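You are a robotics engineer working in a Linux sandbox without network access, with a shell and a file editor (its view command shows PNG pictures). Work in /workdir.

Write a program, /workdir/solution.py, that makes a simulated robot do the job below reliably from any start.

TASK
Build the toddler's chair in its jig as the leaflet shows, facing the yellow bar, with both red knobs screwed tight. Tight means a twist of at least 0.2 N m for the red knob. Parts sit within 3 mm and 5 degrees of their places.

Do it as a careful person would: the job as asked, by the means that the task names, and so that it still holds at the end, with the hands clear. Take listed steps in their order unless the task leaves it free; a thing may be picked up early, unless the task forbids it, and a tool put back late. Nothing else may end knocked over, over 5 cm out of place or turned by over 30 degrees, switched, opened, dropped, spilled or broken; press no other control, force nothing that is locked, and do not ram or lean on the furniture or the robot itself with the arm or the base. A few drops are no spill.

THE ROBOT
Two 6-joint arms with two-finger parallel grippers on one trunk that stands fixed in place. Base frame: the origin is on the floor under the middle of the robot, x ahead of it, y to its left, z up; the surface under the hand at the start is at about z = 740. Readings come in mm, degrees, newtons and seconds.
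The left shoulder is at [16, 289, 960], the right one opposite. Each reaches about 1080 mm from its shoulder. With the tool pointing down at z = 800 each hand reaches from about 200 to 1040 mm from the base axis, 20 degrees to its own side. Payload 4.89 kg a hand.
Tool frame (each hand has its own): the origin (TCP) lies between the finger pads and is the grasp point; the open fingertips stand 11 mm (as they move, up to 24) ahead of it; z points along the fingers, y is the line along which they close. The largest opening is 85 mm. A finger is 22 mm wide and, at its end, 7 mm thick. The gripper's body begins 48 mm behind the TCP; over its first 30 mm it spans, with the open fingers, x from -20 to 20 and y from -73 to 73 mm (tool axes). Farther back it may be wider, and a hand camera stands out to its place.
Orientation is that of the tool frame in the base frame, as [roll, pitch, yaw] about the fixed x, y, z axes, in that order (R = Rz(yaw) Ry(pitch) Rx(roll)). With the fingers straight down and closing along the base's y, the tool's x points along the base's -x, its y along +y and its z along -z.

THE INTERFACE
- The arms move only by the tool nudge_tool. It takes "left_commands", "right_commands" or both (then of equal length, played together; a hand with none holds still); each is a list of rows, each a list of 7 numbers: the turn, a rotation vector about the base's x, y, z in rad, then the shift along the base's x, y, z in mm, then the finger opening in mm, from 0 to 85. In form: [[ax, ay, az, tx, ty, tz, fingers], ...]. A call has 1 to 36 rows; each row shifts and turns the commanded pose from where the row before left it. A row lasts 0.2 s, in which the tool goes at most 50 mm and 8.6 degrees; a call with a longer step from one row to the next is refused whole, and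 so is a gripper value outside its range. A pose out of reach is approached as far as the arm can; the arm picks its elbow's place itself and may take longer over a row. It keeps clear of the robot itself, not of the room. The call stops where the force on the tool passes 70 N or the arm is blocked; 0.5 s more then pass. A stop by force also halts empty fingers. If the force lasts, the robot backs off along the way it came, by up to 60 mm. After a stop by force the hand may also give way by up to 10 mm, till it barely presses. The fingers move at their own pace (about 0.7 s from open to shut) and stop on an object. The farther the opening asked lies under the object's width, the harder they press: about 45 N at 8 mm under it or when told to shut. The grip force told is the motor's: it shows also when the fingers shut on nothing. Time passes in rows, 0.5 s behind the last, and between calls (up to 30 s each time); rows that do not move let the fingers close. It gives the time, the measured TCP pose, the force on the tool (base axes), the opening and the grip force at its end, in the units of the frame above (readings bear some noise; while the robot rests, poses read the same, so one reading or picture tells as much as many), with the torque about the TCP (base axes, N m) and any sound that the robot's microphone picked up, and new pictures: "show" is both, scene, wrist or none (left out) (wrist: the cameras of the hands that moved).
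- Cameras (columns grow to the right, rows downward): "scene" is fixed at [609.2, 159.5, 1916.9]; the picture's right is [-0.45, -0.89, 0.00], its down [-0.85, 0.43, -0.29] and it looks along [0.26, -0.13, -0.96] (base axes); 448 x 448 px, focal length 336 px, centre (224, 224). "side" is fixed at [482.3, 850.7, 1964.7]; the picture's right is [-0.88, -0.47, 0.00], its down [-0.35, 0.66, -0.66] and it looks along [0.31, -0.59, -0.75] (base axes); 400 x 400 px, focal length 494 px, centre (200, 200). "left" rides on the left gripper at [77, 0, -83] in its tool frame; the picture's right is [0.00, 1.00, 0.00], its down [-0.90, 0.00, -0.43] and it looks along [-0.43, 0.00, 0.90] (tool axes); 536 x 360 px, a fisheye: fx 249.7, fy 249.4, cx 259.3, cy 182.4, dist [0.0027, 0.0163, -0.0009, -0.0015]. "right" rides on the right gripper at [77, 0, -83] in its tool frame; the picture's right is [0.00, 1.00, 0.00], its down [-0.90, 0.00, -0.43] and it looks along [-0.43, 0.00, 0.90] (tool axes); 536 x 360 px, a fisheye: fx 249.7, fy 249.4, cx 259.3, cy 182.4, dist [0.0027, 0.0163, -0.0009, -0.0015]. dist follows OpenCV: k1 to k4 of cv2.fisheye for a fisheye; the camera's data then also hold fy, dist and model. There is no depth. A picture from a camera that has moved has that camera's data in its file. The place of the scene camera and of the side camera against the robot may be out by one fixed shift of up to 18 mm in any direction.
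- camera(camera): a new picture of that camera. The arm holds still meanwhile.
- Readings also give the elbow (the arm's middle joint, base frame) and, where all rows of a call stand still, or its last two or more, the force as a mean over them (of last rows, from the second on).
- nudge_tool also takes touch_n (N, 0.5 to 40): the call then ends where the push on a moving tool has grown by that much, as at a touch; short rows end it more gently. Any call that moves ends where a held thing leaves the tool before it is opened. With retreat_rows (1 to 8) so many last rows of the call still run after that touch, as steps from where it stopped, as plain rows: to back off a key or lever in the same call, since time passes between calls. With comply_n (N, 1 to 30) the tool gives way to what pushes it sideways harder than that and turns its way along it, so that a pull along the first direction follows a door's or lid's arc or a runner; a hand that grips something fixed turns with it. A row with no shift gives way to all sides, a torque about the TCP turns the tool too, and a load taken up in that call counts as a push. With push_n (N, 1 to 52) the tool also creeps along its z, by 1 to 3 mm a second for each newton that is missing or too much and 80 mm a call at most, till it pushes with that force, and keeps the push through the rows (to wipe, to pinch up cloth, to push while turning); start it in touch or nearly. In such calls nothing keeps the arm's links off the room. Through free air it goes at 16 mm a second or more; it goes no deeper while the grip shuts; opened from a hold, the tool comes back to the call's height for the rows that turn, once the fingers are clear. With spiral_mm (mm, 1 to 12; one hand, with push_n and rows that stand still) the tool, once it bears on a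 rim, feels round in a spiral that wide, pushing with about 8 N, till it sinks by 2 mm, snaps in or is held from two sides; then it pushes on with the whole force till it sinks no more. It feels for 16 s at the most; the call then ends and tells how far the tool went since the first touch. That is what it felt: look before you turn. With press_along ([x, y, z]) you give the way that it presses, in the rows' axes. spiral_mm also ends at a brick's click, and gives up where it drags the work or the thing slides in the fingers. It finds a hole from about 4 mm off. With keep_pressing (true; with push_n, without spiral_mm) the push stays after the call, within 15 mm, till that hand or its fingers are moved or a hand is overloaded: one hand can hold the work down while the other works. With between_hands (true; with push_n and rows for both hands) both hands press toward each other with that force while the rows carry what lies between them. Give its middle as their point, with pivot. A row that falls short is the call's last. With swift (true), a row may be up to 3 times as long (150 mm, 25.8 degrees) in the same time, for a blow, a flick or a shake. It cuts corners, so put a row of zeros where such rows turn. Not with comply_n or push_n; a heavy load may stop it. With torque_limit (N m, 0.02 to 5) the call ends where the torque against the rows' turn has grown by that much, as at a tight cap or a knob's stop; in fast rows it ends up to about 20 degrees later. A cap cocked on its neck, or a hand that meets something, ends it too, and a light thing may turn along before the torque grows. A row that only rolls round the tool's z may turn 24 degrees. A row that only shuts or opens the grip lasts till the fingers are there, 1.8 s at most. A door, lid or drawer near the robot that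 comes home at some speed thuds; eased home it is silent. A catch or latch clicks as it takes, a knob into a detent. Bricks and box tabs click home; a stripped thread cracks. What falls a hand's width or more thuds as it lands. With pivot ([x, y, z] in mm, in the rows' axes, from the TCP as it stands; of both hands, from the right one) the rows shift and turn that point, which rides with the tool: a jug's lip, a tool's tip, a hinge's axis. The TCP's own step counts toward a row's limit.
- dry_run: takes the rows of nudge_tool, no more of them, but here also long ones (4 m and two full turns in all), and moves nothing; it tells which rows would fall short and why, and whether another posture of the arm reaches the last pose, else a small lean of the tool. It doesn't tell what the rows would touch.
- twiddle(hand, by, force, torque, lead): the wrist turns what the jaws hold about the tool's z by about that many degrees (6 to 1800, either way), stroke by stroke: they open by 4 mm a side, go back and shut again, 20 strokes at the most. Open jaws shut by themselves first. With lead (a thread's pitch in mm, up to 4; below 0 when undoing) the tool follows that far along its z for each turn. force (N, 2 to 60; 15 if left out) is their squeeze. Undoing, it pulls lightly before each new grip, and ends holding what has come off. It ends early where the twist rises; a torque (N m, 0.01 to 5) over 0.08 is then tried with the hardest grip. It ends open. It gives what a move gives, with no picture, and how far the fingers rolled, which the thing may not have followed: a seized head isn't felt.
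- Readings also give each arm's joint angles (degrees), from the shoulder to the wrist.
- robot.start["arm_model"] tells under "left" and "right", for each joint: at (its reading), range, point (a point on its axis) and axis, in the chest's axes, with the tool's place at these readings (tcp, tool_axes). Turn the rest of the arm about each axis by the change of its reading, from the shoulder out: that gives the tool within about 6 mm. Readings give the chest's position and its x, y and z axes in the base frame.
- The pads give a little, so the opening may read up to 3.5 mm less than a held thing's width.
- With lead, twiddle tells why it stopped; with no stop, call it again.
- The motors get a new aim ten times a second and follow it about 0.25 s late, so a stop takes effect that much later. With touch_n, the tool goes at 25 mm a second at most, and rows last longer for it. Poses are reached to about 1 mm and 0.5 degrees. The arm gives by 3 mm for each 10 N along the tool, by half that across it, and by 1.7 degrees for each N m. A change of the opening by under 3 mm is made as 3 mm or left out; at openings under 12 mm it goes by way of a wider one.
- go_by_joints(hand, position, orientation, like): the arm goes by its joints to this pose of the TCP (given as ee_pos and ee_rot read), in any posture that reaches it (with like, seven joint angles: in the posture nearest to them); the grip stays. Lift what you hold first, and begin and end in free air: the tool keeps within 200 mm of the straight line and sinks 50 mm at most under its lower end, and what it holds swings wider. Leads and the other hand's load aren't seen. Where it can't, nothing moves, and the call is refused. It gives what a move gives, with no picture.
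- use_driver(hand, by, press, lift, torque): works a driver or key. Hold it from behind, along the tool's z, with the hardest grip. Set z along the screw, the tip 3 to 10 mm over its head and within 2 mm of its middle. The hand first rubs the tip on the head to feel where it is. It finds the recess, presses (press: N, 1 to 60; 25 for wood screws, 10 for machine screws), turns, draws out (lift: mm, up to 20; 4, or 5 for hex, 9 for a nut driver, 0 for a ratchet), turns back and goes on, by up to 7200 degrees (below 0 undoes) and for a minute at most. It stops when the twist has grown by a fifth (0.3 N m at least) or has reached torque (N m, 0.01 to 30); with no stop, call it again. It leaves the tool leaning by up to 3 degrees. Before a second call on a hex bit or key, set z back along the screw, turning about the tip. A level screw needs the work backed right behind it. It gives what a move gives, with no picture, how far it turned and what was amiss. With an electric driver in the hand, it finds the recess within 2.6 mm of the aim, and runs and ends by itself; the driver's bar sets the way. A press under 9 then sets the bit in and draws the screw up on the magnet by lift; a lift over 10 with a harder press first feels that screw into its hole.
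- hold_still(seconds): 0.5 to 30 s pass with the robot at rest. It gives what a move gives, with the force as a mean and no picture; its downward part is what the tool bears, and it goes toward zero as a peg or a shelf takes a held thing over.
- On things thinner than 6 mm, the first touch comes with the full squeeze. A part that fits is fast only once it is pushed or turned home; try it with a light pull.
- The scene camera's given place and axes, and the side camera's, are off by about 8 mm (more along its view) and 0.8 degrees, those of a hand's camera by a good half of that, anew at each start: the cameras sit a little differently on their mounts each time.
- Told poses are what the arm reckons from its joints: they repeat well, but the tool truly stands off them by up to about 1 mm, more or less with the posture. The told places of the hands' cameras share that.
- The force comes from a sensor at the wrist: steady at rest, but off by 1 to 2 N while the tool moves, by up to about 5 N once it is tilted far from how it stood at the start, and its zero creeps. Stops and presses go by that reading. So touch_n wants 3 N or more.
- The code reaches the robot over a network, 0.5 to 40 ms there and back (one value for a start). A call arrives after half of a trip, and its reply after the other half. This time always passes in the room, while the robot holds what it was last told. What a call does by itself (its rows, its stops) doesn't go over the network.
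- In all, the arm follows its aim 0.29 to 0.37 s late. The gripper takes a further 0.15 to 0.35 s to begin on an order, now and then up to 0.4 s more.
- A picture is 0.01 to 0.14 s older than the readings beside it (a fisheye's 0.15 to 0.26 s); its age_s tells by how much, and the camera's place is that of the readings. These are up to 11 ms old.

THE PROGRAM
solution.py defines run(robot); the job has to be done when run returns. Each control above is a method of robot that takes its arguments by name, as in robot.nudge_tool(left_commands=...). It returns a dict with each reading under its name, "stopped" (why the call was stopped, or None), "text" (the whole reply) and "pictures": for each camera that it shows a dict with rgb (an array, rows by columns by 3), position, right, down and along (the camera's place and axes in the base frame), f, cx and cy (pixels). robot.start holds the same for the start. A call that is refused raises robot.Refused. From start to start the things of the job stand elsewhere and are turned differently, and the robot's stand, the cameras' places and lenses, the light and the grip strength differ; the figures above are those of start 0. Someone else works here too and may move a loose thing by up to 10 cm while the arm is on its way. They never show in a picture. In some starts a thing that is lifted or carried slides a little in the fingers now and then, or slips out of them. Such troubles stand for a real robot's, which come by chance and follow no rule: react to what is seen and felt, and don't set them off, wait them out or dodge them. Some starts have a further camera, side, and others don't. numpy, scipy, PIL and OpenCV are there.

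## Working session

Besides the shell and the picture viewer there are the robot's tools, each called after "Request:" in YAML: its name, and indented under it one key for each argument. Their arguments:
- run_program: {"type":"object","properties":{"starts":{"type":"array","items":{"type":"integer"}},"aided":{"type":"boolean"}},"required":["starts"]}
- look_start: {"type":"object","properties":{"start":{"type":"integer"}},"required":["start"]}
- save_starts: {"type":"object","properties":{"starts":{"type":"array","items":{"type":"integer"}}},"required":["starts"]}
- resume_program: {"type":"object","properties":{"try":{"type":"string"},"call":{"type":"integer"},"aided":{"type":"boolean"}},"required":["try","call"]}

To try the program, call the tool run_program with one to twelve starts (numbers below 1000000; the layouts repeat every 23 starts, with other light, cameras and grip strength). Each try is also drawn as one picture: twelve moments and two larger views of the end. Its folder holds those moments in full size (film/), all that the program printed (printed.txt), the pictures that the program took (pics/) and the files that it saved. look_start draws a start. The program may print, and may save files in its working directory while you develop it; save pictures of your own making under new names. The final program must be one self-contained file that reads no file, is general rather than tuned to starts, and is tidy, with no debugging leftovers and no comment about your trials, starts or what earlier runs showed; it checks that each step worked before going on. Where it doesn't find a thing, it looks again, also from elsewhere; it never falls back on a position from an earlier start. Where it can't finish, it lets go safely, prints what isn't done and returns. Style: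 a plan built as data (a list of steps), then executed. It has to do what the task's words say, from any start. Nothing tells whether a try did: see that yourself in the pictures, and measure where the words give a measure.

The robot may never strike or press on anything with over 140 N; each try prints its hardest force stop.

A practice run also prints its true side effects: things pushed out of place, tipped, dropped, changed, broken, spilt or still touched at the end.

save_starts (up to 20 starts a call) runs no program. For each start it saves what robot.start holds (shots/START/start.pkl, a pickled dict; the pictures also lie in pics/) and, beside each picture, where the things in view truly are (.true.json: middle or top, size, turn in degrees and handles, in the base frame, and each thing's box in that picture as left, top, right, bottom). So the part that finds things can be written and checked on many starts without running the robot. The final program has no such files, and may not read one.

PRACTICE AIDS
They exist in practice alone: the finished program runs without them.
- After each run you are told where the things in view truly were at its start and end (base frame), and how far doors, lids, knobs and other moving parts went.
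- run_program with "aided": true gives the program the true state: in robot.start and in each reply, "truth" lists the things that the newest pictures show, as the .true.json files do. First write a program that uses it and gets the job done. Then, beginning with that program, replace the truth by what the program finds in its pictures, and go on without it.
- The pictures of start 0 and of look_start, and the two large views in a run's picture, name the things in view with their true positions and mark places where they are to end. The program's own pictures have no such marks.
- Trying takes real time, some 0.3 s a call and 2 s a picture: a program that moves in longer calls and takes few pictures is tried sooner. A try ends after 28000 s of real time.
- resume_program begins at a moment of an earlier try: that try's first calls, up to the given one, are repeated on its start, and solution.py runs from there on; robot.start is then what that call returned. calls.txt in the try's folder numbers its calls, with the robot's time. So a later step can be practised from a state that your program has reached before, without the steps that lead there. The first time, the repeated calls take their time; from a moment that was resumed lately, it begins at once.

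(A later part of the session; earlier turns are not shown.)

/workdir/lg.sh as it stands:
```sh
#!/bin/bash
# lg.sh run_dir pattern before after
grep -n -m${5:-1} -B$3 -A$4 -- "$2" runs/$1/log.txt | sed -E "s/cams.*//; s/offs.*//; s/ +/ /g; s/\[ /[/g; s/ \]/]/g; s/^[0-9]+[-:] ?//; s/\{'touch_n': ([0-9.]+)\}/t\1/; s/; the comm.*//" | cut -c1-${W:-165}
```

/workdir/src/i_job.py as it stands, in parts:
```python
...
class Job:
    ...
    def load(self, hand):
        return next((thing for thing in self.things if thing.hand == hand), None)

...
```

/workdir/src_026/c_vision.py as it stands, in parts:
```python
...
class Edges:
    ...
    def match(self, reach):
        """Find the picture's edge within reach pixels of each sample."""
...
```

```bash
cd /workdir && grep -n "STEP\|MISHAP" runs/030_start51/log.txt | cut -c1-80; grep -n -A60 "STEP tighten" runs/030_start51/log.txt | head -100 | cut -c1-230
```

```text
1:STEP clear the hands call 0 real 0 cpu 0 cams ['[0. 0. 0.] rpy[0. 0. 0.]', '[0
4:STEP look over the table call 3 real 3 cpu 0 cams ['[0. 0. 0.] rpy[0. 0. 0.]',
54:STEP lay out the bars call 25 real 180 cpu 32 cams ['[ 3.7 -1.8 -3.1] rpy[ 0.
75:STEP fit a leg call 41 real 291 cpu 47 cams ['[ 3.7 -1.8 -3.1] rpy[ 0.1 -0.3 
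103:STEP fit a leg call 63 real 362 cpu 58 cams ['[ 3.3 -2.1 -3.1] rpy[ 0.1 -0.3
132:STEP fit a leg call 86 real 431 cpu 67 cams ['[ 3.1 -2.3 -3.1] rpy[ 0.1 -0.4
167:STEP fit a leg call 115 real 501 cpu 76 cams ['[ 3.7 -2.1 -2.9] rpy[ 0.  -0.
198:STEP fit a side call 140 real 552 cpu 84 cams ['[ 3.9 -2.  -3.3] rpy[-0.  -0
213:MISHAP the fingers met something on their way
214:STEP clear the hands call 151 real 577 cpu 87 cams ['[ 3.9 -2.  -3.3] rpy[-0
217:STEP look over the table call 154 real 581 cpu 87 cams ['[ 3.9 -2.  -3.3] rp
271:STEP lay out the bars call 185 real 705 cpu 119 cams ['[ 3.9 -2.  -3.3] rpy[
272:STEP fit a side call 185 real 709 cpu 121 cams ['[ 3.9 -2.  -3.3] rpy[-0.  -
302:STEP fit a side call 210 real 790 cpu 132 cams ['[ 3.6 -2.3 -3.1] rpy[ 0.  -
337:STEP fit a cross call 240 real 895 cpu 145 cams ['[ 3.7 -2.2 -2.9] rpy[-0.  
373:STEP fit a seat call 270 real 980 cpu 160 cams ['[ 4.  -2.4 -2.7] rpy[-0.1 -
413:STEP fit a spindle call 304 real 1056 cpu 167 cams ['[ 3.9 -2.2 -2.9] rpy[-0
445:STEP fit a spindle call 330 real 1116 cpu 174 cams ['[ 4.1 -2.3 -2.5] rpy[-0
478:STEP fit a spindle call 357 real 1176 cpu 183 cams ['[ 4.2 -2.2 -2.3] rpy[-0
508:STEP fit a post call 381 real 1231 cpu 190 cams ['[ 4.2 -2.3 -2.1] rpy[-0.1 
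543:STEP fit a post call 410 real 1288 cpu 196 cams ['[ 3.4 -2.5 -2.6] rpy[-0.  
577:STEP fit a rail call 438 real 1337 cpu 202 cams ['[ 4.  -2.5 -2.2] rpy[-0.1 
610:STEP fit a knob call 466 real 1423 cpu 213 cams ['[ 3.9 -2.4 -2.2] rpy[-0.1 
645:STEP fit a knob call 495 real 1472 cpu 219 cams ['[ 4.  -2.3 -2.4] rpy[-0.1 
677:STEP tighten a knob call 521 real 1514 cpu 223 cams ['[ 4.3 -2.5 -2.7] rpy[-
841:STEP tighten a knob call 684 real 1984 cpu 224 cams ['[ 4.3 -2.5 -2.7] rpy[-
1128:MISHAP the knob does not get tight
1129:STEP clear the hands call 970 real 2718 cpu 226 cams ['[ 4.3 -2.5 -2.7] rpy
1133:STEP look over the table call 974 real 2722 cpu 226 cams ['[ 4.3 -2.5 -2.7]
1157:STEP lay out the bars call 996 real 2743 cpu 227 cams ['[ 4.3 -2.5 -2.7] rp
1158:STEP tighten a knob call 996 real 2743 cpu 227 cams ['[ 4.3 -2.5 -2.7] rpy[
1184:STEP check the chair call 1021 real 2776 cpu 227 cams ['[ 4.3 -2.5 -2.7] rp
677:STEP tighten a knob call 521 real 1514 cpu 223 cams ['[ 4.3 -2.5 -2.7] rpy[-0.1 -0.3 -0.3]', '[-3.2 -3.6  3.2] rpy[ 0.2 -0.3  0.1]']
678-    #522 1246s r 19  [ 559.8 -479.1 1118.8] rpy[ 179.9    9.7 -179.6] dev [-0.2  0.9 -1.2] [0.1  0.3  0.42] F [0.2, 0.1, -0.1] T [-0.01, 0.07, -0.01] g 38.8  
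679-    #523 1248s r 1  [ 559.9 -479.1 1118.8] rpy[ 179.9    9.7 -179.6] dev [0.1 0.  0. ] [0. 0. 0.] F [0.1, 0.2, -0.3] T [-0.02, 0.04, -0.01] g 85.2  
680-    #524 1249s l 1  [ 877.2   85.6 1167.8] rpy[-179.7  -60.2  -80.5] dev [0.1 0.2 0.1] [0. 0. 0.] F [-3.3, 1.0, 1.8] T [0.09, -0.25, 0.39] g 38.8  
681-    #525 1254s l 19  [ 680.2   85.8 1150.4] rpy[-125.1   -2.  -170.6] dev [0.2 0.2 0.4] [-0.34 -0.07 -0.01] F [-3.3, 1.4, 1.0] T [-0.04, -0.3, 0.35] g 38.8  
682-    #526 1258s l 19  [ 885.7  199.5 1147.2] rpy[179.7  53.  104.7] dev [ 0.   0.2 -0.3] [ 0.05 -0.17 -0.01] F [-3.7, 1.4, 1.5] T [-0.02, -0.3, 0.37] g 38.8  
683-    look0527 ('left',)
684-    #528 1260s l 3  [ 891.6  183.4 1135.4] rpy[179.7  53.  104.7] dev [-0.1 -0.4 -0.1] [ 0.05 -0.17 -0.01] F [-3.3, 1.4, 1.6] T [0.02, -0.26, 0.33] g 38.8  
685-    #529 1262s l 10 {'touch_n': 7} [ 899.7  153.8 1112. ] rpy[-179.5   53.   105.3] dev [-0.2  0.9  0.6] [-0.08  0.29 -0.05] F [-3.6, 1.3, 1.5] T [0.01, -0.29, 0.37] g 38.8  
686-    #530 1264s l 3  [ 899.7  153.8 1112. ] rpy[-179.5   53.1  105.3] dev [-0.2  0.9  0.6] [-0.17  0.26 -0.05] F [-3.5, 1.5, 1.5] T [-0.01, -0.28, 0.35] g 38.8  
687-    #531 1265s l 3  [ 897.7  153.  1111.8] rpy[-179.3   53.   120.6] dev [-0.2  0.9  0.4] [-0.21  0.36  0.09] F [-4.0, 1.3, 0.4] T [-0.13, -0.34, 0.32] g 38.8  
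688-    #532 1266s l 3  [ 895.8  151.6 1111.2] rpy[-179.9   53.1  135.4] dev [-0.3  0.9 -0.2] [-0.11 -0.03  0.37] F [-5.3, 1.4, 0.3] T [-0.16, -0.42, 0.32] g 38.8  
689-    #533 1267s l 3  [ 894.2  149.8 1111.6] rpy[-179.4   53.   150.6] dev [-0.5  0.8  0.2] [-0.31  0.18  0.17] F [-5.1, 1.1, 0.5] T [-0.11, -0.37, 0.2] g 38.8  
690-    #534 1269s l 3  [ 893.3  147.4 1112.2] rpy[-179.6   53.3  165.4] dev [-0.6  0.5  0.8] [-0.31 -0.23  0.13] F [-3.8, 0.3, -0.2] T [-0.09, -0.31, 0.08] g 38.8  
691-    #535 1270s l 3  [ 893.2  145.7 1111.8] rpy[-179.2   53.2 -179.2] dev [-0.4  1.   0.4] [-0.48 -0.2   0.21] F [-3.8, 0.0, -1.5] T [-0.04, -0.44, 0.02] g 38.8  
692-    #536 1271s l 3  [ 893.8  143.4 1111.5] rpy[-179.7   53.  -164.7] dev [-0.1  0.9  0.1] [-0.17 -0.05  0.11] F [-2.6, -0.5, -1.9] T [0.07, -0.36, 0.0] g 38.8  
693-    #537 1272s l 3  [ 894.   141.5 1111.5] rpy[-179.5   52.8 -149.7] dev [-0.7  1.1  0.1] [-0.36  0.02 -0.05] F [-1.7, 0.0, -1.5] T [0.08, -0.24, -0.08] g 38.8  
694-    #538 1274s l 3  [ 895.9  139.6 1111.3] rpy[-179.1   53.2 -134.2] dev [-0.2  0.9 -0.1] [-0.24 -0.53  0.13] F [0.0, -1.1, -1.5] T [0.22, -0.07, 0.1] g 38.8  
695-    #539 1275s l 1  [ 896.   139.7 1111.4] rpy[-179.    53.2 -134.2] dev [-0.1  1.  -0. ] [-0.28 -0.57  0.05] F [-0.2, -0.8, -1.6] T [0.22, -0.11, 0.08] g 26.9  
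696-    #540 1279s l 17  [ 899.6  153.8 1111.4] rpy[-179.5   53.   105.6] dev [-0.3  0.9  0.3] [-0.08  0.29  0.25] F [-4.5, 1.0, 1.1] T [-0.02, -0.33, 0.45] g 26.9  
697-    #541 1280s l 1  [ 899.6  153.8 1111.4] rpy[-179.5   53.   105.6] dev [-0.3  0.9  0.3] [-0.08  0.29  0.25] F [-4.1, 0.9, 1.2] T [0.01, -0.35, 0.42] g 39.6  
698-    #542 1285s l 17  [ 896.3  138.4 1111.4] rpy[-179.8   53.  -135. ] dev [ 0.2 -0.3  0.3] [-0.09 -0.09 -0.11] F [0.1, -1.2, -1.8] T [0.26, -0.08, 0.11] g 39.3  
699-    #543 1286s l 1  [ 896.1  138.4 1111.3] rpy[-179.8   53.  -135. ] dev [ 0.  -0.3  0.2] [-0.09 -0.09 -0.11] F [-0.2, -1.1, -1.0] T [0.25, -0.08, 0.11] g 26.9  
700-    #544 1290s l 17  [ 899.3  153.  1111.1] rpy[-180.    53.1  105. ] dev [-0.6  0.1  0.4] [-0.1  -0.03  0.05] F [-3.8, 2.0, 1.5] T [0.08, -0.35, 0.4] g 26.9  
701-    #545 1291s l 1  [ 899.4  152.8 1111.1] rpy[-180.    53.1  105. ] dev [-0.5 -0.1  0.4] [-0.1  -0.03  0.05] F [-3.8, 1.1, 1.4] T [0.01, -0.33, 0.38] g 39.3  
702-    #546 1296s l 17  [ 896.3  138.4 1110.7] rpy[-179.8   52.7 -135.1] dev [ 0.2 -0.3 -0. ] [-0.3   0.13 -0.21] F [0.0, -1.0, -2.1] T [0.26, -0.11, 0.09] g 39.3  
703-    #547 1297s l 1  [ 896.2  138.5 1110.6] rpy[-179.8   52.7 -135.1] dev [ 0.1 -0.2 -0.1] [-0.3   0.13 -0.21] F [-0.1, -0.9, -1.5] T [0.25, -0.11, 0.09] g 26.9  
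704-    #548 1301s l 17  [ 900.5  153.3 1110.8] rpy[-180.    52.9  104.8] dev [0.6 0.4 0.4] [ 0.1   0.03 -0.15] F [-4.1, 2.1, 1.1] T [-0.05, -0.28, 0.37] g 26.9  
705-    #549 1302s l 1  [ 900.   153.2 1110.8] rpy[-180.    52.9  104.8] dev [0.1 0.3 0.4] [ 0.1   0.03 -0.15] F [-4.1, 1.4, 1.1] T [-0.05, -0.35, 0.4] g 38.8  
706-    #550 1306s l 17  [ 896.3  138.1 1110.8] rpy[-179.9   53.  -134.9] dev [ 0.2 -0.6  0.4] [-0.04 -0.04  0.07] F [0.1, -1.6, -1.9] T [0.3, -0.1, 0.14] g 38.8  
707-    #551 1308s l 1  [ 896.3  138.3 1110.7] rpy[-179.9   53.  -134.9] dev [ 0.2 -0.4  0.3] [-0.04 -0.04  0.07] F [-0.1, -1.5, -0.9] T [0.27, -0.08, 0.14] g 26.9  
708-    #552 1312s l 17  [ 899.9  152.4 1110.3] rpy[-180.    52.9  105. ] dev [-0.  -0.5  0.2] [0.1  0.03 0.05] F [-4.2, 1.3, 1.5] T [-0.04, -0.28, 0.4] g 26.9  
709-    #553 1313s l 1  [ 899.8  152.4 1110.3] rpy[-180.    52.9  105. ] dev [-0.1 -0.5  0.2] [0.1  0.03 0.05] F [-4.0, 1.1, 1.5] T [0.03, -0.35, 0.4] g 39.3  
710-    #554 1317s l 17  [ 895.8  138.4 1109.6] rpy[-179.7   53.3 -134.8] dev [-0.3 -0.3 -0.5] [ 0.09 -0.34  0.01] F [-0.2, -1.2, -1.3] T [0.2, -0.07, 0.09] g 39.3  
711-    #555 1318s l 1  [ 895.6  138.3 1110.1] rpy[-179.8   53.3 -134.9] dev [-0.5 -0.4  0. ] [ 0.13 -0.3  -0.01] F [-0.3, -1.0, -1.0] T [0.25, -0.09, 0.11] g 26.9  
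712-    #556 1323s l 17  [ 899.8  153.1 1110. ] rpy[179.8  53.  104.8] dev [-0.1  0.2  0.3] [ 0.03 -0.12  0.01] F [-4.0, 1.3, 1.2] T [-0.05, -0.31, 0.41] g 26.9  
713-    #557 1324s l 1  [ 899.8  153.1 1110. ] rpy[179.8  53.  104.8] dev [-0.1  0.2  0.3] [ 0.03 -0.12  0.01] F [-3.9, 1.2, 1.5] T [0.0, -0.33, 0.39] g 39.6  
714-    #558 1328s l 17  [ 896.   137.9 1109.7] rpy[-179.6   53.3 -134.8] dev [-0.1 -0.8 -0. ] [ 0.04 -0.38 -0.07] F [0.3, -1.2, -1.7] T [0.23, -0.06, 0.12] g 39.6  
715-    #559 1329s l 1  [ 895.9  137.9 1109.8] rpy[-179.6   53.3 -134.8] dev [-0.2 -0.8  0.1] [ 0.04 -0.38 -0.07] F [0.4, -1.1, -1.6] T [0.25, -0.05, 0.15] g 26.9  
716-    #560 1333s l 17  [ 900.   152.3 1109.7] rpy[-179.8   53.   105.2] dev [ 0.1 -0.6  0.3] [-0.03  0.12  0.09] F [-3.5, 1.3, 1.1] T [-0.09, -0.27, 0.35] g 26.9  
717-    #561 1335s l 1  [ 900.   152.3 1109.7] rpy[-179.8   53.   105.2] dev [ 0.1 -0.6  0.3] [-0.03  0.12  0.09] F [-3.4, 0.9, 1.1] T [-0.02, -0.3, 0.34] g 38.8  
718-    #562 1339s l 17  [ 895.6  139.  1109.1] rpy[-180.    53.2 -135.2] dev [-0.5  0.3 -0.3] [ 0.14 -0.14 -0.15] F [-0.5, -1.5, -1.9] T [0.28, -0.15, 0.09] g 38.8  
719-    #563 1340s l 1  [ 895.6  139.1 1109.5] rpy[-180.    53.2 -135.2] dev [-0.5  0.4  0.1] [ 0.14 -0.14 -0.15] F [-0.4, -1.5, -1.7] T [0.3, -0.13, 0.11] g 26.9  
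720-    #564 1344s l 17  [ 900.1  153.6 1109.6] rpy[-179.9   53.1  104.9] dev [0.2 0.7 0.5] [-0.11  0.03 -0.13] F [-4.5, 1.3, 1.0] T [-0.05, -0.36, 0.46] g 26.9  
721-    #565 1346s l 1  [ 900.1  153.6 1109.7] rpy[-179.9   53.1  104.9] dev [0.2 0.7 0.6] [-0.11  0.03 -0.13] F [-4.4, 1.3, 1.1] T [-0.03, -0.38, 0.44] g 39.3  
722-    #566 1350s l 17  [ 895.3  138.  1108.9] rpy[ 179.8   53.3 -135.2] dev [-0.8 -0.7 -0.2] [ 0.3  -0.13  0.01] F [0.2, -1.2, -2.0] T [0.26, -0.1, 0.12] g 39.3  
723-    #567 1351s l 1  [ 895.6  138.3 1109.3] rpy[ 179.8   53.4 -135.2] dev [-0.5 -0.4  0.2] [ 0.37 -0.2   0.01] F [0.5, -1.2, -2.2] T [0.3, -0.09, 0.16] g 26.9  
724-    #568 1355s l 17  [ 899.9  152.6 1108.9] rpy[-180.    53.   104.9] dev [-0.  -0.3  0.2] [ 0.    0.   -0.05] F [-4.0, 1.1, 2.0] T [0.08, -0.29, 0.41] g 26.9  
725-    #569 1357s l 1  [ 900.   152.7 1109. ] rpy[-180.    53.   104.9] dev [ 0.1 -0.2  0.3] [ 0.    0.   -0.05] F [-3.8, 1.0, 1.8] T [0.06, -0.31, 0.38] g 39.6  
726-    #570 1361s l 17  [ 895.5  138.5 1108.8] rpy[ 179.8   53.3 -135.2] dev [-0.6 -0.2  0.1] [ 0.3  -0.13  0.01] F [0.2, -1.1, -1.6] T [0.21, -0.06, 0.1] g 39.6  
727-    #571 1362s l 1  [ 895.4  138.7 1108.9] rpy[ 179.8   53.3 -135.2] dev [-0.7  0.   0.2] [ 0.3  -0.13  0.01] F [0.1, -1.1, -1.3] T [0.23, -0.05, 0.12] g 26.9  
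728-    #572 1366s l 17  [ 899.6  152.6 1108.8] rpy[180.   53.  104.9] dev [-0.3 -0.3  0.4] [-0.   -0.   -0.05] F [-4.2, 1.9, 1.8] T [0.07, -0.29, 0.42] g 26.9  
729-    #573 1367s l 1  [ 899.6  152.6 1108.7] rpy[180.   53.  104.9] dev [-0.3 -0.3  0.3] [-0.   -0.   -0.05] F [-3.8, 1.2, 1.7] T [0.04, -0.32, 0.39] g 38.8  
730-    #574 1372s l 17  [ 895.   138.5 1108.6] rpy[-179.6   53.1 -134.7] dev [-1.1 -0.2  0.2] [-0.1  -0.24  0.03] F [-0.1, -1.6, -1.4] T [0.27, -0.07, 0.12] g 38.8  
731-    #575 1373s l 1  [ 895.6  138.8 1108.6] rpy[-179.6   53.1 -134.7] dev [-0.5  0.1  0.2] [-0.1  -0.24  0.03] F [0.3, -1.4, -1.2] T [0.25, -0.04, 0.15] g 26.9  
732-    #576 1377s l 17  [ 899.5  152.9 1108.4] rpy[179.8  53.2 104.8] dev [-0.4 -0.   0.3] [-0.16 -0.17  0.01] F [-4.4, 1.5, 1.2] T [-0.01, -0.28, 0.43] g 26.4  
733-    #577 1378s l 1  [ 899.4  152.8 1108.4] rpy[179.8  53.2 104.8] dev [-0.5 -0.1  0.3] [-0.16 -0.17  0.01] F [-4.0, 1.0, 0.9] T [-0.04, -0.36, 0.41] g 39.3  
734-    #578 1382s l 17  [ 896.   138.5 1108. ] rpy[-180.    53.1 -135. ] dev [-0.1 -0.2 -0.1] [ 0.07 -0.07  0.05] F [0.6, -0.8, -1.7] T [0.21, -0.04, 0.11] g 39.3  
735-    #579 1384s l 1  [ 896.   138.6 1108.1] rpy[ 179.9   53.1 -135. ] dev [-0.1 -0.1  0. ] [ 0.11 -0.03  0.13] F [0.5, -0.7, -1.5] T [0.23, -0.02, 0.13] g 26.9  
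736-    #580 1388s l 17  [ 900.4  152.9 1108.1] rpy[-179.9   52.9  105. ] dev [ 0.5 -0.   0.4] [ 0.08  0.08 -0.03] F [-4.7, 1.2, 0.9] T [-0.02, -0.36, 0.47] g 26.4  
737-    #581 1389s l 1  [ 900.5  152.9 1108.1] rpy[-179.9   52.9  105. ] dev [ 0.6 -0.   0.4] [ 0.08  0.08 -0.03] F [-4.3, 0.9, 0.9] T [-0.02, -0.38, 0.44] g 38.8  
--
841:STEP tighten a knob call 684 real 1984 cpu 224 cams ['[ 4.3 -2.5 -2.7] rpy[-0.1 -0.3 -0.3]', '[-3.2 -3.6  3.2] rpy[ 0.2 -0.3  0.1]']
842-    #685 1571s l 17  [ 560.3  480.  1120.4] rpy[179.9  10.2 180. ] dev [0.3 0.  0.4] [ 0.1  -0.2   0.02] F [-1.8, -0.4, -0.1] T [0.09, -0.26, 0.01] g 39.3  
843-    #686 1572s l 1  [ 560.4  480.  1120.4] rpy[179.9  10.2 180. ] dev [0.1 0.  0. ] [0. 0. 0.] F [-1.5, -0.4, -0.3] T [0.08, -0.23, 0.01] g 85.2  
844-    #687 1574s r 1  [ 560.  -479.6 1119.1] rpy[ 179.9    9.7 -179.6] dev [ 0.2 -0.5  0.3] [0. 0. 0.] F [0.1, -0.3, -0.2] T [0.03, 0.01, 0.01] g 39.3  
845-    #688 1579s r 21  [ 851.1  -19.2 1148. ] rpy[179.8  53.1 149.7] dev [-0.1 -0.2  0.5] [ 0.05 -0.15 -0.09] F [-2.6, 1.9, -0.3] T [-0.19, -0.22, -0.05] g 39.3  
846-    look0689 ('right',)
847-    #690 1580s r 3  [ 866.5  -26.9 1135.6] rpy[179.8  53.1 149.7] dev [-0.3 -0.   0.1] [ 0.05 -0.15 -0.09] F [-1.8, 2.4, 0.2] T [-0.22, -0.11, -0.16] g 39.3  
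848-    #691 1583s r 11 {'touch_n': 7} [ 894.3  -43.5 1110.7] rpy[-179.5   52.7  150.2] dev [-0.2 -0.6 -0.7] [-0.11  0.41 -0.15] F [-2.1, 2.1, -0.2] T [-0.2, -0.16, -0.1] g 39.3  
849-    #692 1584s r 3  [ 894.1  -43.6 1111.1] rpy[-179.5   52.8  150.2] dev [-0.4 -0.7 -0.3] [-0.16  0.32 -0.15] F [-2.1, 2.0, 0.0] T [-0.2, -0.15, -0.1] g 39.3  
850-    #693 1586s r 3  [ 893.5  -45.4 1111.1] rpy[-179.3   52.8  165.5] dev [-0.1 -0.5 -0.3] [-0.36  0.3  -0.01] F [-2.2, 2.1, -1.0] T [-0.21, -0.26, -0.15] g 39.3  
851-    #694 1587s r 3  [ 893.3  -47.8 1111.2] rpy[-179.5   52.8 -179.6] dev [-0.  -0.7 -0.2] [-0.3   0.2   0.05] F [-2.2, 0.7, -1.1] T [-0.05, -0.27, -0.08] g 39.3  
852-    #695 1588s r 3  [ 893.3  -49.8 1111.8] rpy[-179.6   53.  -164.8] dev [-0.3 -0.4  0.4] [-0.23 -0.06 -0.07] F [-2.1, 0.6, -2.5] T [0.04, -0.39, -0.09] g 39.3  
853-    #696 1589s r 3  [ 893.6  -51.7 1111.7] rpy[ 179.9   53.  -150.1] dev [-0.9 -0.3  0.3] [0.05 0.03 0.03] F [-2.1, 0.0, -2.8] T [0.16, -0.4, -0.09] g 39.3  
854-    #697 1591s r 3  [ 895.3  -53.2 1111.2] rpy[-179.4   52.8 -134.6] dev [-0.5 -0.  -0.2] [-0.4  -0.12 -0.03] F [-1.7, -0.2, -3.1] T [0.26, -0.34, -0.06] g 39.3  
855-    #698 1592s r 3  [ 897.9  -55.3 1111.1] rpy[-179.9   52.9 -119.9] dev [ 0.3 -0.8 -0.3] [-0.12 -0.    0.07] F [-1.3, -0.9, -2.9] T [0.37, -0.23, -0.04] g 39.3  
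856-    #699 1593s r 3  [ 899.5  -55.8 1111.6] rpy[-179.5   52.8 -104.4] dev [-0.1 -0.4  0.2] [-0.27 -0.24  0.25] F [-0.2, -1.4, -2.8] T [0.42, -0.08, 0.05] g 39.3  
857-    #700 1594s r 1  [ 899.4  -55.7 1111.7] rpy[-179.5   52.8 -104.4] dev [-0.2 -0.3  0.3] [-0.27 -0.24  0.25] F [-0.4, -1.5, -2.9] T [0.44, -0.09, 0.06] g 26.4  
858-    #701 1598s r 15  [ 894.1  -43.2 1111.5] rpy[-179.9   52.8  150.1] dev [-0.4 -0.3  0.4] [0.05 0.2  0.07] F [-2.1, 2.6, 0.3] T [-0.17, -0.16, -0.03] g 26.4  
859-    #702 1600s r 1  [ 894.2  -43.4 1111.3] rpy[-179.9   52.8  150.1] dev [-0.3 -0.5  0.2] [0.05 0.2  0.07] F [-1.7, 1.7, -0.4] T [-0.17, -0.16, -0.08] g 39.6  
860-    #703 1603s r 15  [ 899.8  -55.  1111.3] rpy[-179.4   53.  -104.9] dev [0.2 0.4 0.2] [-0.09 -0.35 -0.33] F [-0.9, -1.0, -2.9] T [0.39, -0.14, -0.02] g 39.6  
861-    #704 1604s r 1  [ 899.9  -55.1 1111.1] rpy[-179.4   53.  -104.4] dev [ 0.3  0.3 -0. ] [-0.09 -0.35  0.17] F [-1.0, -1.4, -2.8] T [0.42, -0.13, -0.01] g 26.9  
862-    #705 1608s r 15  [ 894.1  -43.  1110.9] rpy[-179.9   52.8  150.1] dev [-0.4 -0.1  0.1] [0.05 0.2  0.07] F [-1.0, 2.1, 0.0] T [-0.17, -0.16, -0.1] g 26.9  
863-    #706 1610s r 1  [ 894.1  -43.  1110.9] rpy[-179.9   52.8  150.1] dev [-0.4 -0.1  0.1] [0.05 0.2  0.07] F [-1.6, 1.7, -0.2] T [-0.15, -0.12, -0.09] g 38.8  
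864-    #707 1613s r 15  [ 899.8  -55.6 1111.1] rpy[ 179.8   53.4 -105.3] dev [ 0.2 -0.2  0.3] [ 0.42  0.01 -0.09] F [-0.6, -1.6, -2.7] T [0.41, -0.09, 0.01] g 38.8  
865-    #708 1615s r 1  [ 899.7  -55.5 1111.3] rpy[ 179.8   53.4 -105.2] dev [ 0.1 -0.1  0.5] [0.42 0.01 0.01] F [-0.4, -1.6, -2.6] T [0.42, -0.07, 0.08] g 26.0  
866-    #709 1618s r 15  [ 894.3  -43.1 1110.9] rpy[179.9  53.4 149.8] dev [-0.2 -0.2  0.4] [-0.15 -0.38 -0.07] F [-2.3, 2.1, 0.0] T [-0.09, -0.11, -0.02] g 26.0  
867-    #710 1620s r 1  [ 894.3  -43.2 1110.9] rpy[179.9  53.4 149.8] dev [-0.2 -0.3  0.4] [-0.15 -0.38 -0.07] F [-1.9, 1.5, 0.0] T [-0.13, -0.15, -0.06] g 38.8  
868-    #711 1623s r 15  [ 900.1  -55.8 1110.3] rpy[-179.9   53.  -104.9] dev [ 0.5 -0.4 -0.2] [-0.02 -0.06  0.07] F [-0.4, -0.7, -3.3] T [0.41, -0.11, 0.02] g 38.8  
869-    #712 1625s r 1  [ 900.   -55.7 1110.6] rpy[-179.9   53.  -104.9] dev [ 0.4 -0.3  0.1] [-0.02 -0.06  0.07] F [-0.7, -0.8, -2.9] T [0.4, -0.12, 0.01] g 26.9  
870-    #713 1628s r 15  [ 894.7  -42.8 1110.5] rpy[-179.9   52.7  150. ] dev [0.2 0.1 0.3] [ 0.1   0.29 -0.03] F [-1.7, 2.0, -0.1] T [-0.19, -0.19, -0.06] g 26.9  
871-    #714 1630s r 1  [ 894.7  -42.8 1110.5] rpy[-179.9   52.8  150. ] dev [0.2 0.1 0.3] [ 0.05  0.2  -0.03] F [-1.7, 1.6, -0.3] T [-0.16, -0.15, -0.07] g 39.6  
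872-    #715 1634s r 15  [ 900.   -55.  1110.4] rpy[-179.5   53.  -105. ] dev [0.4 0.4 0.2] [-0.08 -0.29 -0.35] F [-0.8, -0.5, -3.0] T [0.36, -0.12, -0.01] g 39.6  
873-    #716 1635s r 1  [ 900.   -55.  1110.4] rpy[-179.5   53.  -104.4] dev [0.4 0.4 0.2] [-0.08 -0.29  0.25] F [-0.8, -1.5, -2.9] T [0.43, -0.13, 0.01] g 26.9  
874-    #717 1639s r 15  [ 895.3  -42.9 1110.4] rpy[-179.8   52.9  150.2] dev [ 0.8 -0.   0.5] [-0.05  0.15  0.09] F [-2.1, 2.5, 0.3] T [-0.08, -0.12, -0.08] g 26.9  
875-    #718 1640s r 1  [ 895.2  -43.  1110.4] rpy[-179.8   52.9  150.2] dev [ 0.7 -0.1  0.5] [-0.05  0.15  0.09] F [-2.1, 2.0, -0.5] T [-0.2, -0.21, -0.09] g 38.8  
876-    #719 1644s r 15  [ 899.5  -56.1 1110. ] rpy[ 179.9   53.5 -105.2] dev [-0.1 -0.7  0.1] [ 0.5  -0.07 -0.07] F [-0.8, -1.0, -2.9] T [0.39, -0.13, -0.01] g 38.8  
877-    #720 1645s r 1  [ 899.1  -55.2 1110.1] rpy[-179.7   53.1 -104.9] dev [-0.5  0.2  0.2] [ 0.05 -0.2  -0.09] F [-1.0, -0.3, -2.4] T [0.44, -0.12, -0.01] g 26.9  
878-    #721 1649s r 15  [ 893.8  -42.8 1110. ] rpy[179.8  53.1 149.6] dev [-0.7  0.1  0.3] [ 0.05 -0.15 -0.19] F [-2.3, 1.8, 0.3] T [-0.12, -0.18, -0.04] g 26.9  
```

```bash
cd /workdir && cat > t/tq.py <<'E'
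import re,sys,numpy as np
L=open(sys.argv[1]).read().split('\n')[int(sys.argv[2]):int(sys.argv[3])]
out=[]
for l in L:
    m=re.match(r'\s+#(\d+) \d+s (\w) (\d+) .*?\[(.*?)\] rpy\[(.*?)\] dev \[(.*?)\] \[(.*?)\] F (\[.*?\]) T (\[.*?\]) g ([\d.]+)',l)
    if not m: out.append(l[:30]); continue
    p=np.array(m[4].split(),float); F=np.array(eval(m[8])); T=eval(m[9]); K=np.array([901,float(sys.argv[4]),p[2]])
    t=T[2]+np.cross(p-K,F)[2]/1000
    out.append('%s%d:%.2f'%('G' if float(m[10])<30 else 'o',round(float(m[5].split()[2])),t)+('/z%.1f'%p[2] if m[3]=='1' and float(m[10])>30 else ''))
print(' '.join(out))
E
./py t/tq.py runs/030_start51/log.txt 848 858 -46; ./py t/tq.py runs/030_start51/log.txt 900 1184 -46
```

```text
o150:-0.11 o166:-0.16 o-180:-0.09 o-165:-0.10 o-150:-0.10 o-135:-0.07 o-120:-0.05 o-104:0.05 G-104:0.06 G150:-0.04
G-105:-0.01 G150:-0.11 o150:-0.11/z1108.1 o-105:0.04 G-105:0.05 G150:-0.06 o150:-0.07/z1107.9 o-105:0.02 G-105:0.03 G150:-0.15 o150:-0.17/z1107.9 o-105:-0.03 G-105:-0.01 G150:-0.07 o150:-0.11/z1106.9 o-105:0.00 G-105:0.00 G150:-0.14 o150:-0.18/z1107.3 o-105:0.02 G-105:0.03 G150:-0.10 o150:-0.14/z1106.4 o-105:-0.03 G-105:-0.04 G-120:-0.01 G-135:0.08 G-150:-0.06 G-165:-0.05 G180:-0.06 G165:-0.08 G150:-0.19 o150:-0.19/z1106.7 o-105:0.03 G-105:0.01 G-120:-0.06 G-135:-0.01 G-150:-0.05 G-165:-0.04 G-180:-0.11 G165:-0.07 G150:-0.07 o150:-0.12/z1106.4 o-105:-0.02 G-105:-0.02 G-120:-0.01 G-134:0.04 G-150:0.01 G-164:-0.04 G-179:-0.10 G166:-0.09 G150:-0.02 o150:-0.04/z1105.5 o-105:-0.01 G-105:0.05 G-120:0.03 G-135:-0.01 G-150:-0.07 G-165:-0.04 G180:0.05 G165:0.15 o164:-0.09/z1105.0 o-104:0.01 G-104:-0.01 G-119:0.05 G-134:0.14 G-150:0.10 G-164:-0.03 G-179:-0.05 G166:0.10 G151:-0.02 o150:-0.13/z1106.0 o-105:0.03 G-105:0.06 G-120:0.17 G-135:0.06 G-150:0.14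 G-165:0.08 G-180:-0.04 G166:0.11 G150:0.03 o150:-0.07/z1105.0 o-105:-0.00 G-105:0.02 G-120:0.14 G-135:0.15 G-150:0.14 G-165:0.14 G180:-0.06 G165:0.17 G150:-0.02 o150:-0.13/z1105.7 o-105:0.04 G-105:0.06 G-120:0.16 G-135:0.03 G-150:0.14 G-164:0.03 G-180:-0.06 G165:0.17 G150:0.08 o150:-0.11/z1105.3 o-105:-0.09 G-105:-0.08 G-120:0.19 G-135:0.01 G-150:0.12 G-165:0.08 G-180:0.03 G165:0.13 G150:0.09 o150:-0.09/z1105.7 o-105:0.02 G-105:0.03 G-120:0.13 G-135:0.03 G-150:0.15 G-165:0.14 G-180:0.02 G165:0.08 G150:0.09 o150:-0.10/z1105.7 o-105:-0.01 G-105:-0.01 G-120:0.20 G-134:-0.02 G-150:0.17 G-165:0.15 G-180:0.02 G166:0.12 G150:0.10 o150:-0.17/z1105.4 o-104:0.01 G-104:0.03 G-120:0.20 G-135:0.02 G-150:0.12 G-164:0.15 G-180:-0.01 G165:0.09 G151:0.12 o150:-0.11/z1105.5 o-105:0.00 G-105:-0.03 G-120:0.18 G-135:0.04 G-150:0.18 G-165:0.09 G-180:0.00 G165:0.11 G150:0.12 o150:-0.11/z1105.5 o-105:0.02 G-105:0.00 G-120:0.18 G-135:0.06 G-150:0.16 G-164:0.12 G-180:0.00 G165:0.02 G150:0.02 o150:-0.09/z1105.2 o-105:0.02 G-105:0.02 G-120:0.20 G-135:-0.00 G-149:0.15 G-165:0.09 G-179:-0.01 G165:0.02 G151:0.00 o150:-0.17/z1105.6 o-105:-0.07 G-105:-0.02 G-120:0.20 G-135:-0.04 G-150:0.09 G-165:0.11 G-179:0.01 G166:0.02 G150:0.09 o150:-0.12/z1105.4 o-105:-0.03 G-105:-0.05 G-120:0.19 G-135:-0.02 G-150:0.13 G-165:0.14 G-180:-0.03 G165:0.01 G150:0.15 o150:-0.11/z1105.4 o-104:-0.02 G-104:0.02 G-120:0.22 G-135:0.00 G-150:0.11 G-164:0.04 G-179:-0.03 G166:-0.00 G151:0.11 o150:-0.13/z1105.6 o-105:0.08 G-105:0.09 G-120:0.22 G-134:0.01 G-149:0.03 G-164:0.06 G-179:-0.02 G165:-0.06 G150:0.06 o150:-0.17/z1105.3 o-105:-0.04 G-105:-0.04 G-120:0.26 o-120:-0.02/z1105.8 o-105:-0.03 G-105:-0.02 G-120:0.22 G-135:0.03 G-150:0.02 G-165:0.10 G-180:-0.03 G165:-0.05 G150:0.11 o150:-0.14/z1104.7 o-105:-0.05 MISHAP the knob does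 not get t STEP clear the hands call 970  o-105:-0.04 o180:0.12 o180:0.04/z1120.2 STEP look over the table call  o-180:0.41     look0976 ('left',) o115:1.32     look0978 ('left',) o140:0.20     look0980 ('left',) o165:0.21     look0982 ('left',) o-145:0.19     look0984 ('left',) o180:0.81 o-180:0.25     look0987 ('right',) o-115:-0.16     look0989 ('right',) o-140:0.03     look0991 ('right',) o-165:0.16     look0993 ('right',) o145:-0.16     look0995 ('right',) o180:-0.06   confirm leaflet True 0.91/11 STEP lay out the bars call 996 STEP tighten a knob call 996 r o180:-0.08/z1120.0 o150:-0.22     look0999 ('right',) o150:-0.20 o150:-0.13 o150:-0.17 o166:-0.23 o180:-0.16 o-165:-0.20 o-150:-0.08 o-134:-0.10 o-120:-0.09 o-105:-0.06 o-90:-0.03 G-90:0.03 G-104:0.14 G-120:0.16 G-135:0.04 G-150:-0.01 G-165:0.06 G-180:-0.01 G165:-0.04 G150:0.08 o150:-0.21/z1103.6 o150:-0.30 STEP check the chair call 1021
```

```bash
cd /workdir && cat t/s2.py; cat src/b_parts.py | sed -n 1,105p | grep -n -i "knob"; cat > t/gf.py <<'E'
import pickle,glob,sys
for d in sys.argv[1:]:
    f={'left':0,'right':0}
    for p in sorted(glob.glob(d+'/look*.pkl'))[15:60:2]:
        r=pickle.load(open(p,'rb'))['reply']
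        for h in f: f[h]=max(f[h],r[h+'_finger_force'])
    print(d[-8:],f)
E
./py t/gf.py runs/030_*
```

```text
import re,glob,pickle,sys
for d in sorted(sum([glob.glob(f'runs/{r}_start*') for r in sys.argv[1:]],[])):
    try: L=open(d+'/log.txt').read().split('\n')
    except: continue
    i=next((k for k,l in enumerate(L) if l.startswith('  take seat')),None)
    if i is None: continue
    gs=[];hold=None;look=None
    for l in L[i:]:
        m=re.search(r'#\d+ \d+s l .* g ([\d.]+)',l)
        if m and float(m[1])<30 and len(gs)<5: gs.append(m[1])
        if 'look0' in l: look=l.split()[0]
        if 'gauge seat' in l: hold=l.split('hold')[1]; break
        if 'MISHAP' in l and 'slip' in l: hold='SLIP'; break
    F=[]
    for f in sorted(glob.glob(d+'/look*.pkl'))[10:60]:
        r=pickle.load(open(f,'rb'))['reply']
        F+=[(h[0],r[h+'_finger_force']) for h in('left','right') if r[h+'_finger_force']>5]
    print(d[5:],gs,hold,{h:round(max([f for k,f in F if k==h]+[0])) for h in 'lr'})
45:    "knob": Shape([rod(19, (0, 3), material=RED), rod(27, (3, 18), material=RED),
48:KIT = {"seat": 1, "leg": 4, "post": 2, "spindle": 3, "side": 2, "cross": 1, "rail": 1, "knob": 2}
50:SYMMETRY = {"leg": 24, "side": 2, "cross": 2, "seat": 1, "spindle": 24, "post": 4, "rail": 2, "knob": 24}
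55:    "rail": (0, 90, 180), "seat": (0,), "knob": (0, 180, 139, 90)}.items()}
_start46 {'left': 34.9, 'right': 35.4}
_start47 {'left': 42.1, 'right': 42.1}
_start48 {'left': 36.7, 'right': 37.1}
_start49 {'left': 33.0, 'right': 33.1}
_start50 {'left': 40.2, 'right': 40.0}
_start51 {'left': 21.4, 'right': 21.2}
_start52 {'left': 26.0, 'right': 25.8}
_start53 {'left': 37.3, 'right': 37.3}
_start54 {'left': 24.3, 'right': 24.1}
_start56 {'left': 31.6, 'right': 32.4}
_start58 {'left': 37.7, 'right': 37.2}
_start60 {'left': 28.3, 'right': 28.5}
```

```bash
cd /workdir && ./lg.sh 030_start46 "MISHAP there is no free" 14 8; echo; ./lg.sh 030_start53 "MISHAP" 14 1; echo; ./lg.sh 030_start51 "MISHAP" 14 1
```

```text
#417 1026s r 22 t5 [900.9 -100.4 1030.8] rpy[179.7 50.1 -90.6] dev [0.4 0.5 1.4] [-0.09 -0.13 -0.03] F [0.8, 2.5, 3.7] T [-0.21, 0.15, 0.01] g 22.1 
look0419 ('left', 'right')
gauge post 0.83 vs home [0.6 0. 0.2] rpy[-0.2 -0.2 -0.] hold [112.2 -0.4 98.9] rpy[129.7 -0. -90.5]
insert True
#420 1029s r 1 [900.9 -100.3 1030.8] rpy[179.7 50.1 -90.7] dev [0.4 0.6 1.4] [-0.09 -0.13 -0.13] F [0.8, 2.7, 0.1] T [-0.2, 0.1, 0.01] g 36.0 
#421 1031s r 7 [900.9 -146.8 1066.6] rpy[179.7 50.1 -90.7] dev [0.6 0.2 -1.2] [-0.09 -0.13 -0.13] F [1.2, 3.2, -0.6] T [-0.16, 0.14, 0.02] g 36.0 
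look0423 ('left', 'right')
is_at True 0.86/275 [0.9 0.1 -0.2] rpy[-0. -0.2 -0.4]
STEP fit a rail call 423 real 1280 cpu 188 
take rail left plain score 2.5 [944.5 201.1 740.] rpy[0. 0. 96.9] way [-0.1 0.81 0.57] goal [900.5 0. 1046.] rpy[0. 0. 90.]
#424 1036s r 21 [559.9 -480.5 1121.1] rpy[-180. 10.1 -179.9] dev [-0.1 -0.5 1.1] [0. -0.1 0.1] F [-0.1, -0.1, 0.8] T [0.03, 0.02, -0.05] g 36.0 
#425 1038s r 1 [560. -480.5 1121.] rpy[-180. 10.1 -179.9] dev [0.1 0. -0.1] [0. 0. 0.] F [-0.2, 0.1, 0.5] T [0.01, 0.01, -0.04] g 85.3 
#426 1040s l 1 [805.1 -96.4 927.6] rpy[-179.9 -59.7 -0.1] dev [0.2 0.1 -0.1] [0. 0. 0.1] F [1.0, -1.3, -0.1] T [0.14, 0.09, 0.17] g 40.5 
route 3s None [805.1 -96.4 927.6] rpy[-179.9 -59.7 -0.1] [923. 379.2 845.7] rpy[180. -55. -83.1]
MISHAP there is no free way
STEP clear the hands call 426 real 1288 cpu 192 
#428 1052s l 24 [680.3 480.5 1150.] rpy[142.7 20. 75.4] dev [0.3 0.5 0.] [0.19 0.16 0.16] F [1.0, 0.2, -0.9] T [-0.09, 0.08, -0.04] g 40.5 
#429 1057s l 21 [560.7 480.5 1119.9] rpy[-180. 10.2 -179.9] dev [0.7 0.5 -0.1] [0. -0.2 0.1] F [0.8, -0.1, 0.5] T [0.01, 0.15, 0.03] g 40.5 
#430 1058s l 1 [560.7 480.5 1119.9] rpy[-180. 10.2 -179.9] dev [0. 0. 0.] [0. 0. 0.] F [0.6, 0.0, 0.3] T [0.01, 0.12, 0.04] g 85.3 
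STEP look over the table call 430 real 1297 cpu 192 
#431 1060s l 7 [668.4 379.8 1141.2] rpy[179.8 5.2 179.9] dev [0.1 -0. 0.5] [0.2 -0.2 -0.08] F [0.4, 0.4, -0.1] T [-0.04, 0.08, 0.0] g 85.3 
look0432 ('left',)
#433 1064s l 15 [856.1 390. 1086.1] rpy[-179.9 24.8 115.2] dev [-0.3 -0. -0.3] [0.14 0.17 0.16] F [0.8, 0.6, 0.2] T [-0.08, 0.15, -0.02] g 85.3 

#200 500s r 20 [559.6 -480. 1120.8] rpy[180. 10.2 179.8] dev [-0.4 0. 0.8] [-0. -0.2 -0.2] F [0.2, -0.3, -1.1] T [0.05, 0.0, 0.01] g 52.4 
#201 502s r 1 [559.6 -480. 1120.8] rpy[180. 10.1 179.8] dev [0. 0. 0.] [0. 0.1 0.] F [0.7, -0.1, -0.8] T [0.02, 0.08, 0.01] g 85.2 
#202 503s l 1 [775.3 98.2 971.8] rpy[179.9 -59.8 -80.2] dev [0. 0.1 0.1] [0. 0. 0.] F [0.7, -1.4, 0.5] T [0.15, 0.05, -0.11] g 39.6 
#203 507s l 15 [606.1 -245.3 906.9] rpy[-179.7 0.1 -90.] dev [-0.1 -0.3 0.2] [0.1 -0.3 0.01] F [-0.6, -0.9, 0.3] T [0.13, -0.08, 0.0] g 39.6 
look0204 ('left',)
sight cross 0.99 [-2.3 -0.6 0.] true [605.0, -244.0, 748.0] tilt 0 err [-1. -2. 0.] lean 0
#205 513s l 21 t7 [604.1 -244.9 827.4] rpy[-179.7 0. -90.] dev [0.2 0.6 0.7] [0. -0.3 -0.04] F [0.0, -0.7, -0.1] T [0.11, 0.0, -0.01] g 39.6 
look0206 ('left',)
sight cross 0.99 [0.4 0.6 0.] true [605.0, -244.0, 748.0] tilt 0 err [-1. -1. 0.] lean 0
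#207 516s l 3 [604.4 -244.1 806.8] rpy[-179.7 0. -90.] dev [0.2 0.9 0.1] [0. -0.3 -0.02] F [0.6, -0.4, 0.2] T [0.07, 0.09, 0.0] g 39.6 
#208 519s l 11 t7 [604.6 -245.4 767.5] rpy[179.8 0.2 -90.] dev [0.4 -0.4 0.8] [0.2 0.2 -0.02] F [-0.7, -0.9, 0.2] T [0.12, -0.09, 0.02] g 39.6 
#209 520s l 1 [604.6 -245.4 767.5] rpy[179.8 0.2 -90.] dev [0.4 -0.4 0.8] [0.2 0.2 -0.02] F [-1.0, -0.9, 0.4] T [0.12, -0.13, 0.02] g 0.0 
#210 522s l 1 [604.6 -245.5 767.5] rpy[179.8 0.2 -90.] dev [0.4 -0.5 0.8] [0.2 0.2 -0.02] F [-0.8, -0.9, 0.3] T [0.13, -0.1, 0.01] g 40.0 
#211 523s l 4 [604.4 -245.4 828.] rpy[179.8 0.1 -90.] dev [0.2 -0.4 1.3] [0.1 0.2 -0.02] F [-1.2, -0.1, -0.5] T [0.02, -0.16, -0.02] g 40.0 
MISHAP the fingers missed the cross
STEP clear the hands call 211 real 746 cpu 109 

take side left plain score 5.4 [711.5 -166.1 740.] rpy[0. 0. 40.3] way [-0. -0. 1.] goal [799.2 133.9 796.] rpy[0. 0. -0.1]
#141 349s r 19 [559.6 -480.1 1120.2] rpy[179.8 9.9 179.9] dev [-0.4 -0.1 0.2] [0.2 0.1 -0.07] F [-0.2, 0.2, -0.1] T [-0.04, -0.01, -0.01] g 36.4 
#142 351s r 1 [559.7 -480.1 1120.2] rpy[179.8 9.9 179.9] dev [0.1 0. 0.] [0. 0. 0.] F [-0.2, 0.1, -0.1] T [-0.01, 0.0, -0.01] g 84.8 
#143 352s l 1 [637.8 121.1 892.8] rpy[-179.9 -59.8 -60.3] dev [0. 0.1 0.] [0. 0. 0.] F [-4.2, 1.8, 1.8] T [-0.02, -0.2, 0.34] g 52.4 
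#144 354s l 4 [638. 121.2 932.9] rpy[-179.9 -59.8 -60.3] dev [0.2 0.1 0.1] [0. 0. 0.] F [-4.9, 1.5, 1.3] T [-0.05, -0.29, 0.41] g 52.4 
#145 359s l 21 [693.5 -181.5 905.8] rpy[179.9 0. -139.9] dev [0.3 0.1 0.2] [0.08 0.06 -0.15] F [0.0, 0.0, -0.1] T [0.0, -0.01, -0.01] g 52.4 
look0146 ('left',)
sight side 0.99 [1. 1.1 0.] true [713.0, -165.0, 748.0] tilt 0 err [-1. 0. 0.] lean 0
#147 365s l 21 t7 [693.5 -181.9 825.8] rpy[-180. -0.1 -139.4] dev [-0.7 -1.4 0.2] [-0.06 0.08 0.36] F [-0.4, 0.2, 0.6] T [-0.03, -0.05, 0.01] g 52.4 
look0148 ('left',)
sight side 0.97 [0.2 0.2 0.] true [713.0, -165.0, 748.0] tilt 0 err [-0. 0. 0.] lean 0
#149 368s l 3 [694.2 -181. 806.2] rpy[-180. -0.1 -139.4] dev [-0.2 -0.6 0.6] [-0.06 0.08 0.17] F [-0.6, -0.5, 0.2] T [0.08, -0.1, 0.01] g 52.4 
#150 371s l 11 t7 [694.4 -181.2 776.5] rpy[-179.4 0. -139.4] dev [-0. -0.8 10.9] [-0.46 -0.39 0.17] F [-0.3, 0.3, 2.1] T [0.0, 0.0, -0.01] g 52.4 stopped in row 11 (
#151 372s l 4 [693.9 -180.4 815.4] rpy[-179.9 0.2 -139.4] dev [-0.5 0.8 -1.1] [0.51 0.17 0.] F [0.1, -0.4, -0.4] T [0.07, 0.01, -0.02] g 52.4 
MISHAP the fingers met something on their way
STEP clear the hands call 151 real 577 cpu 87 
```

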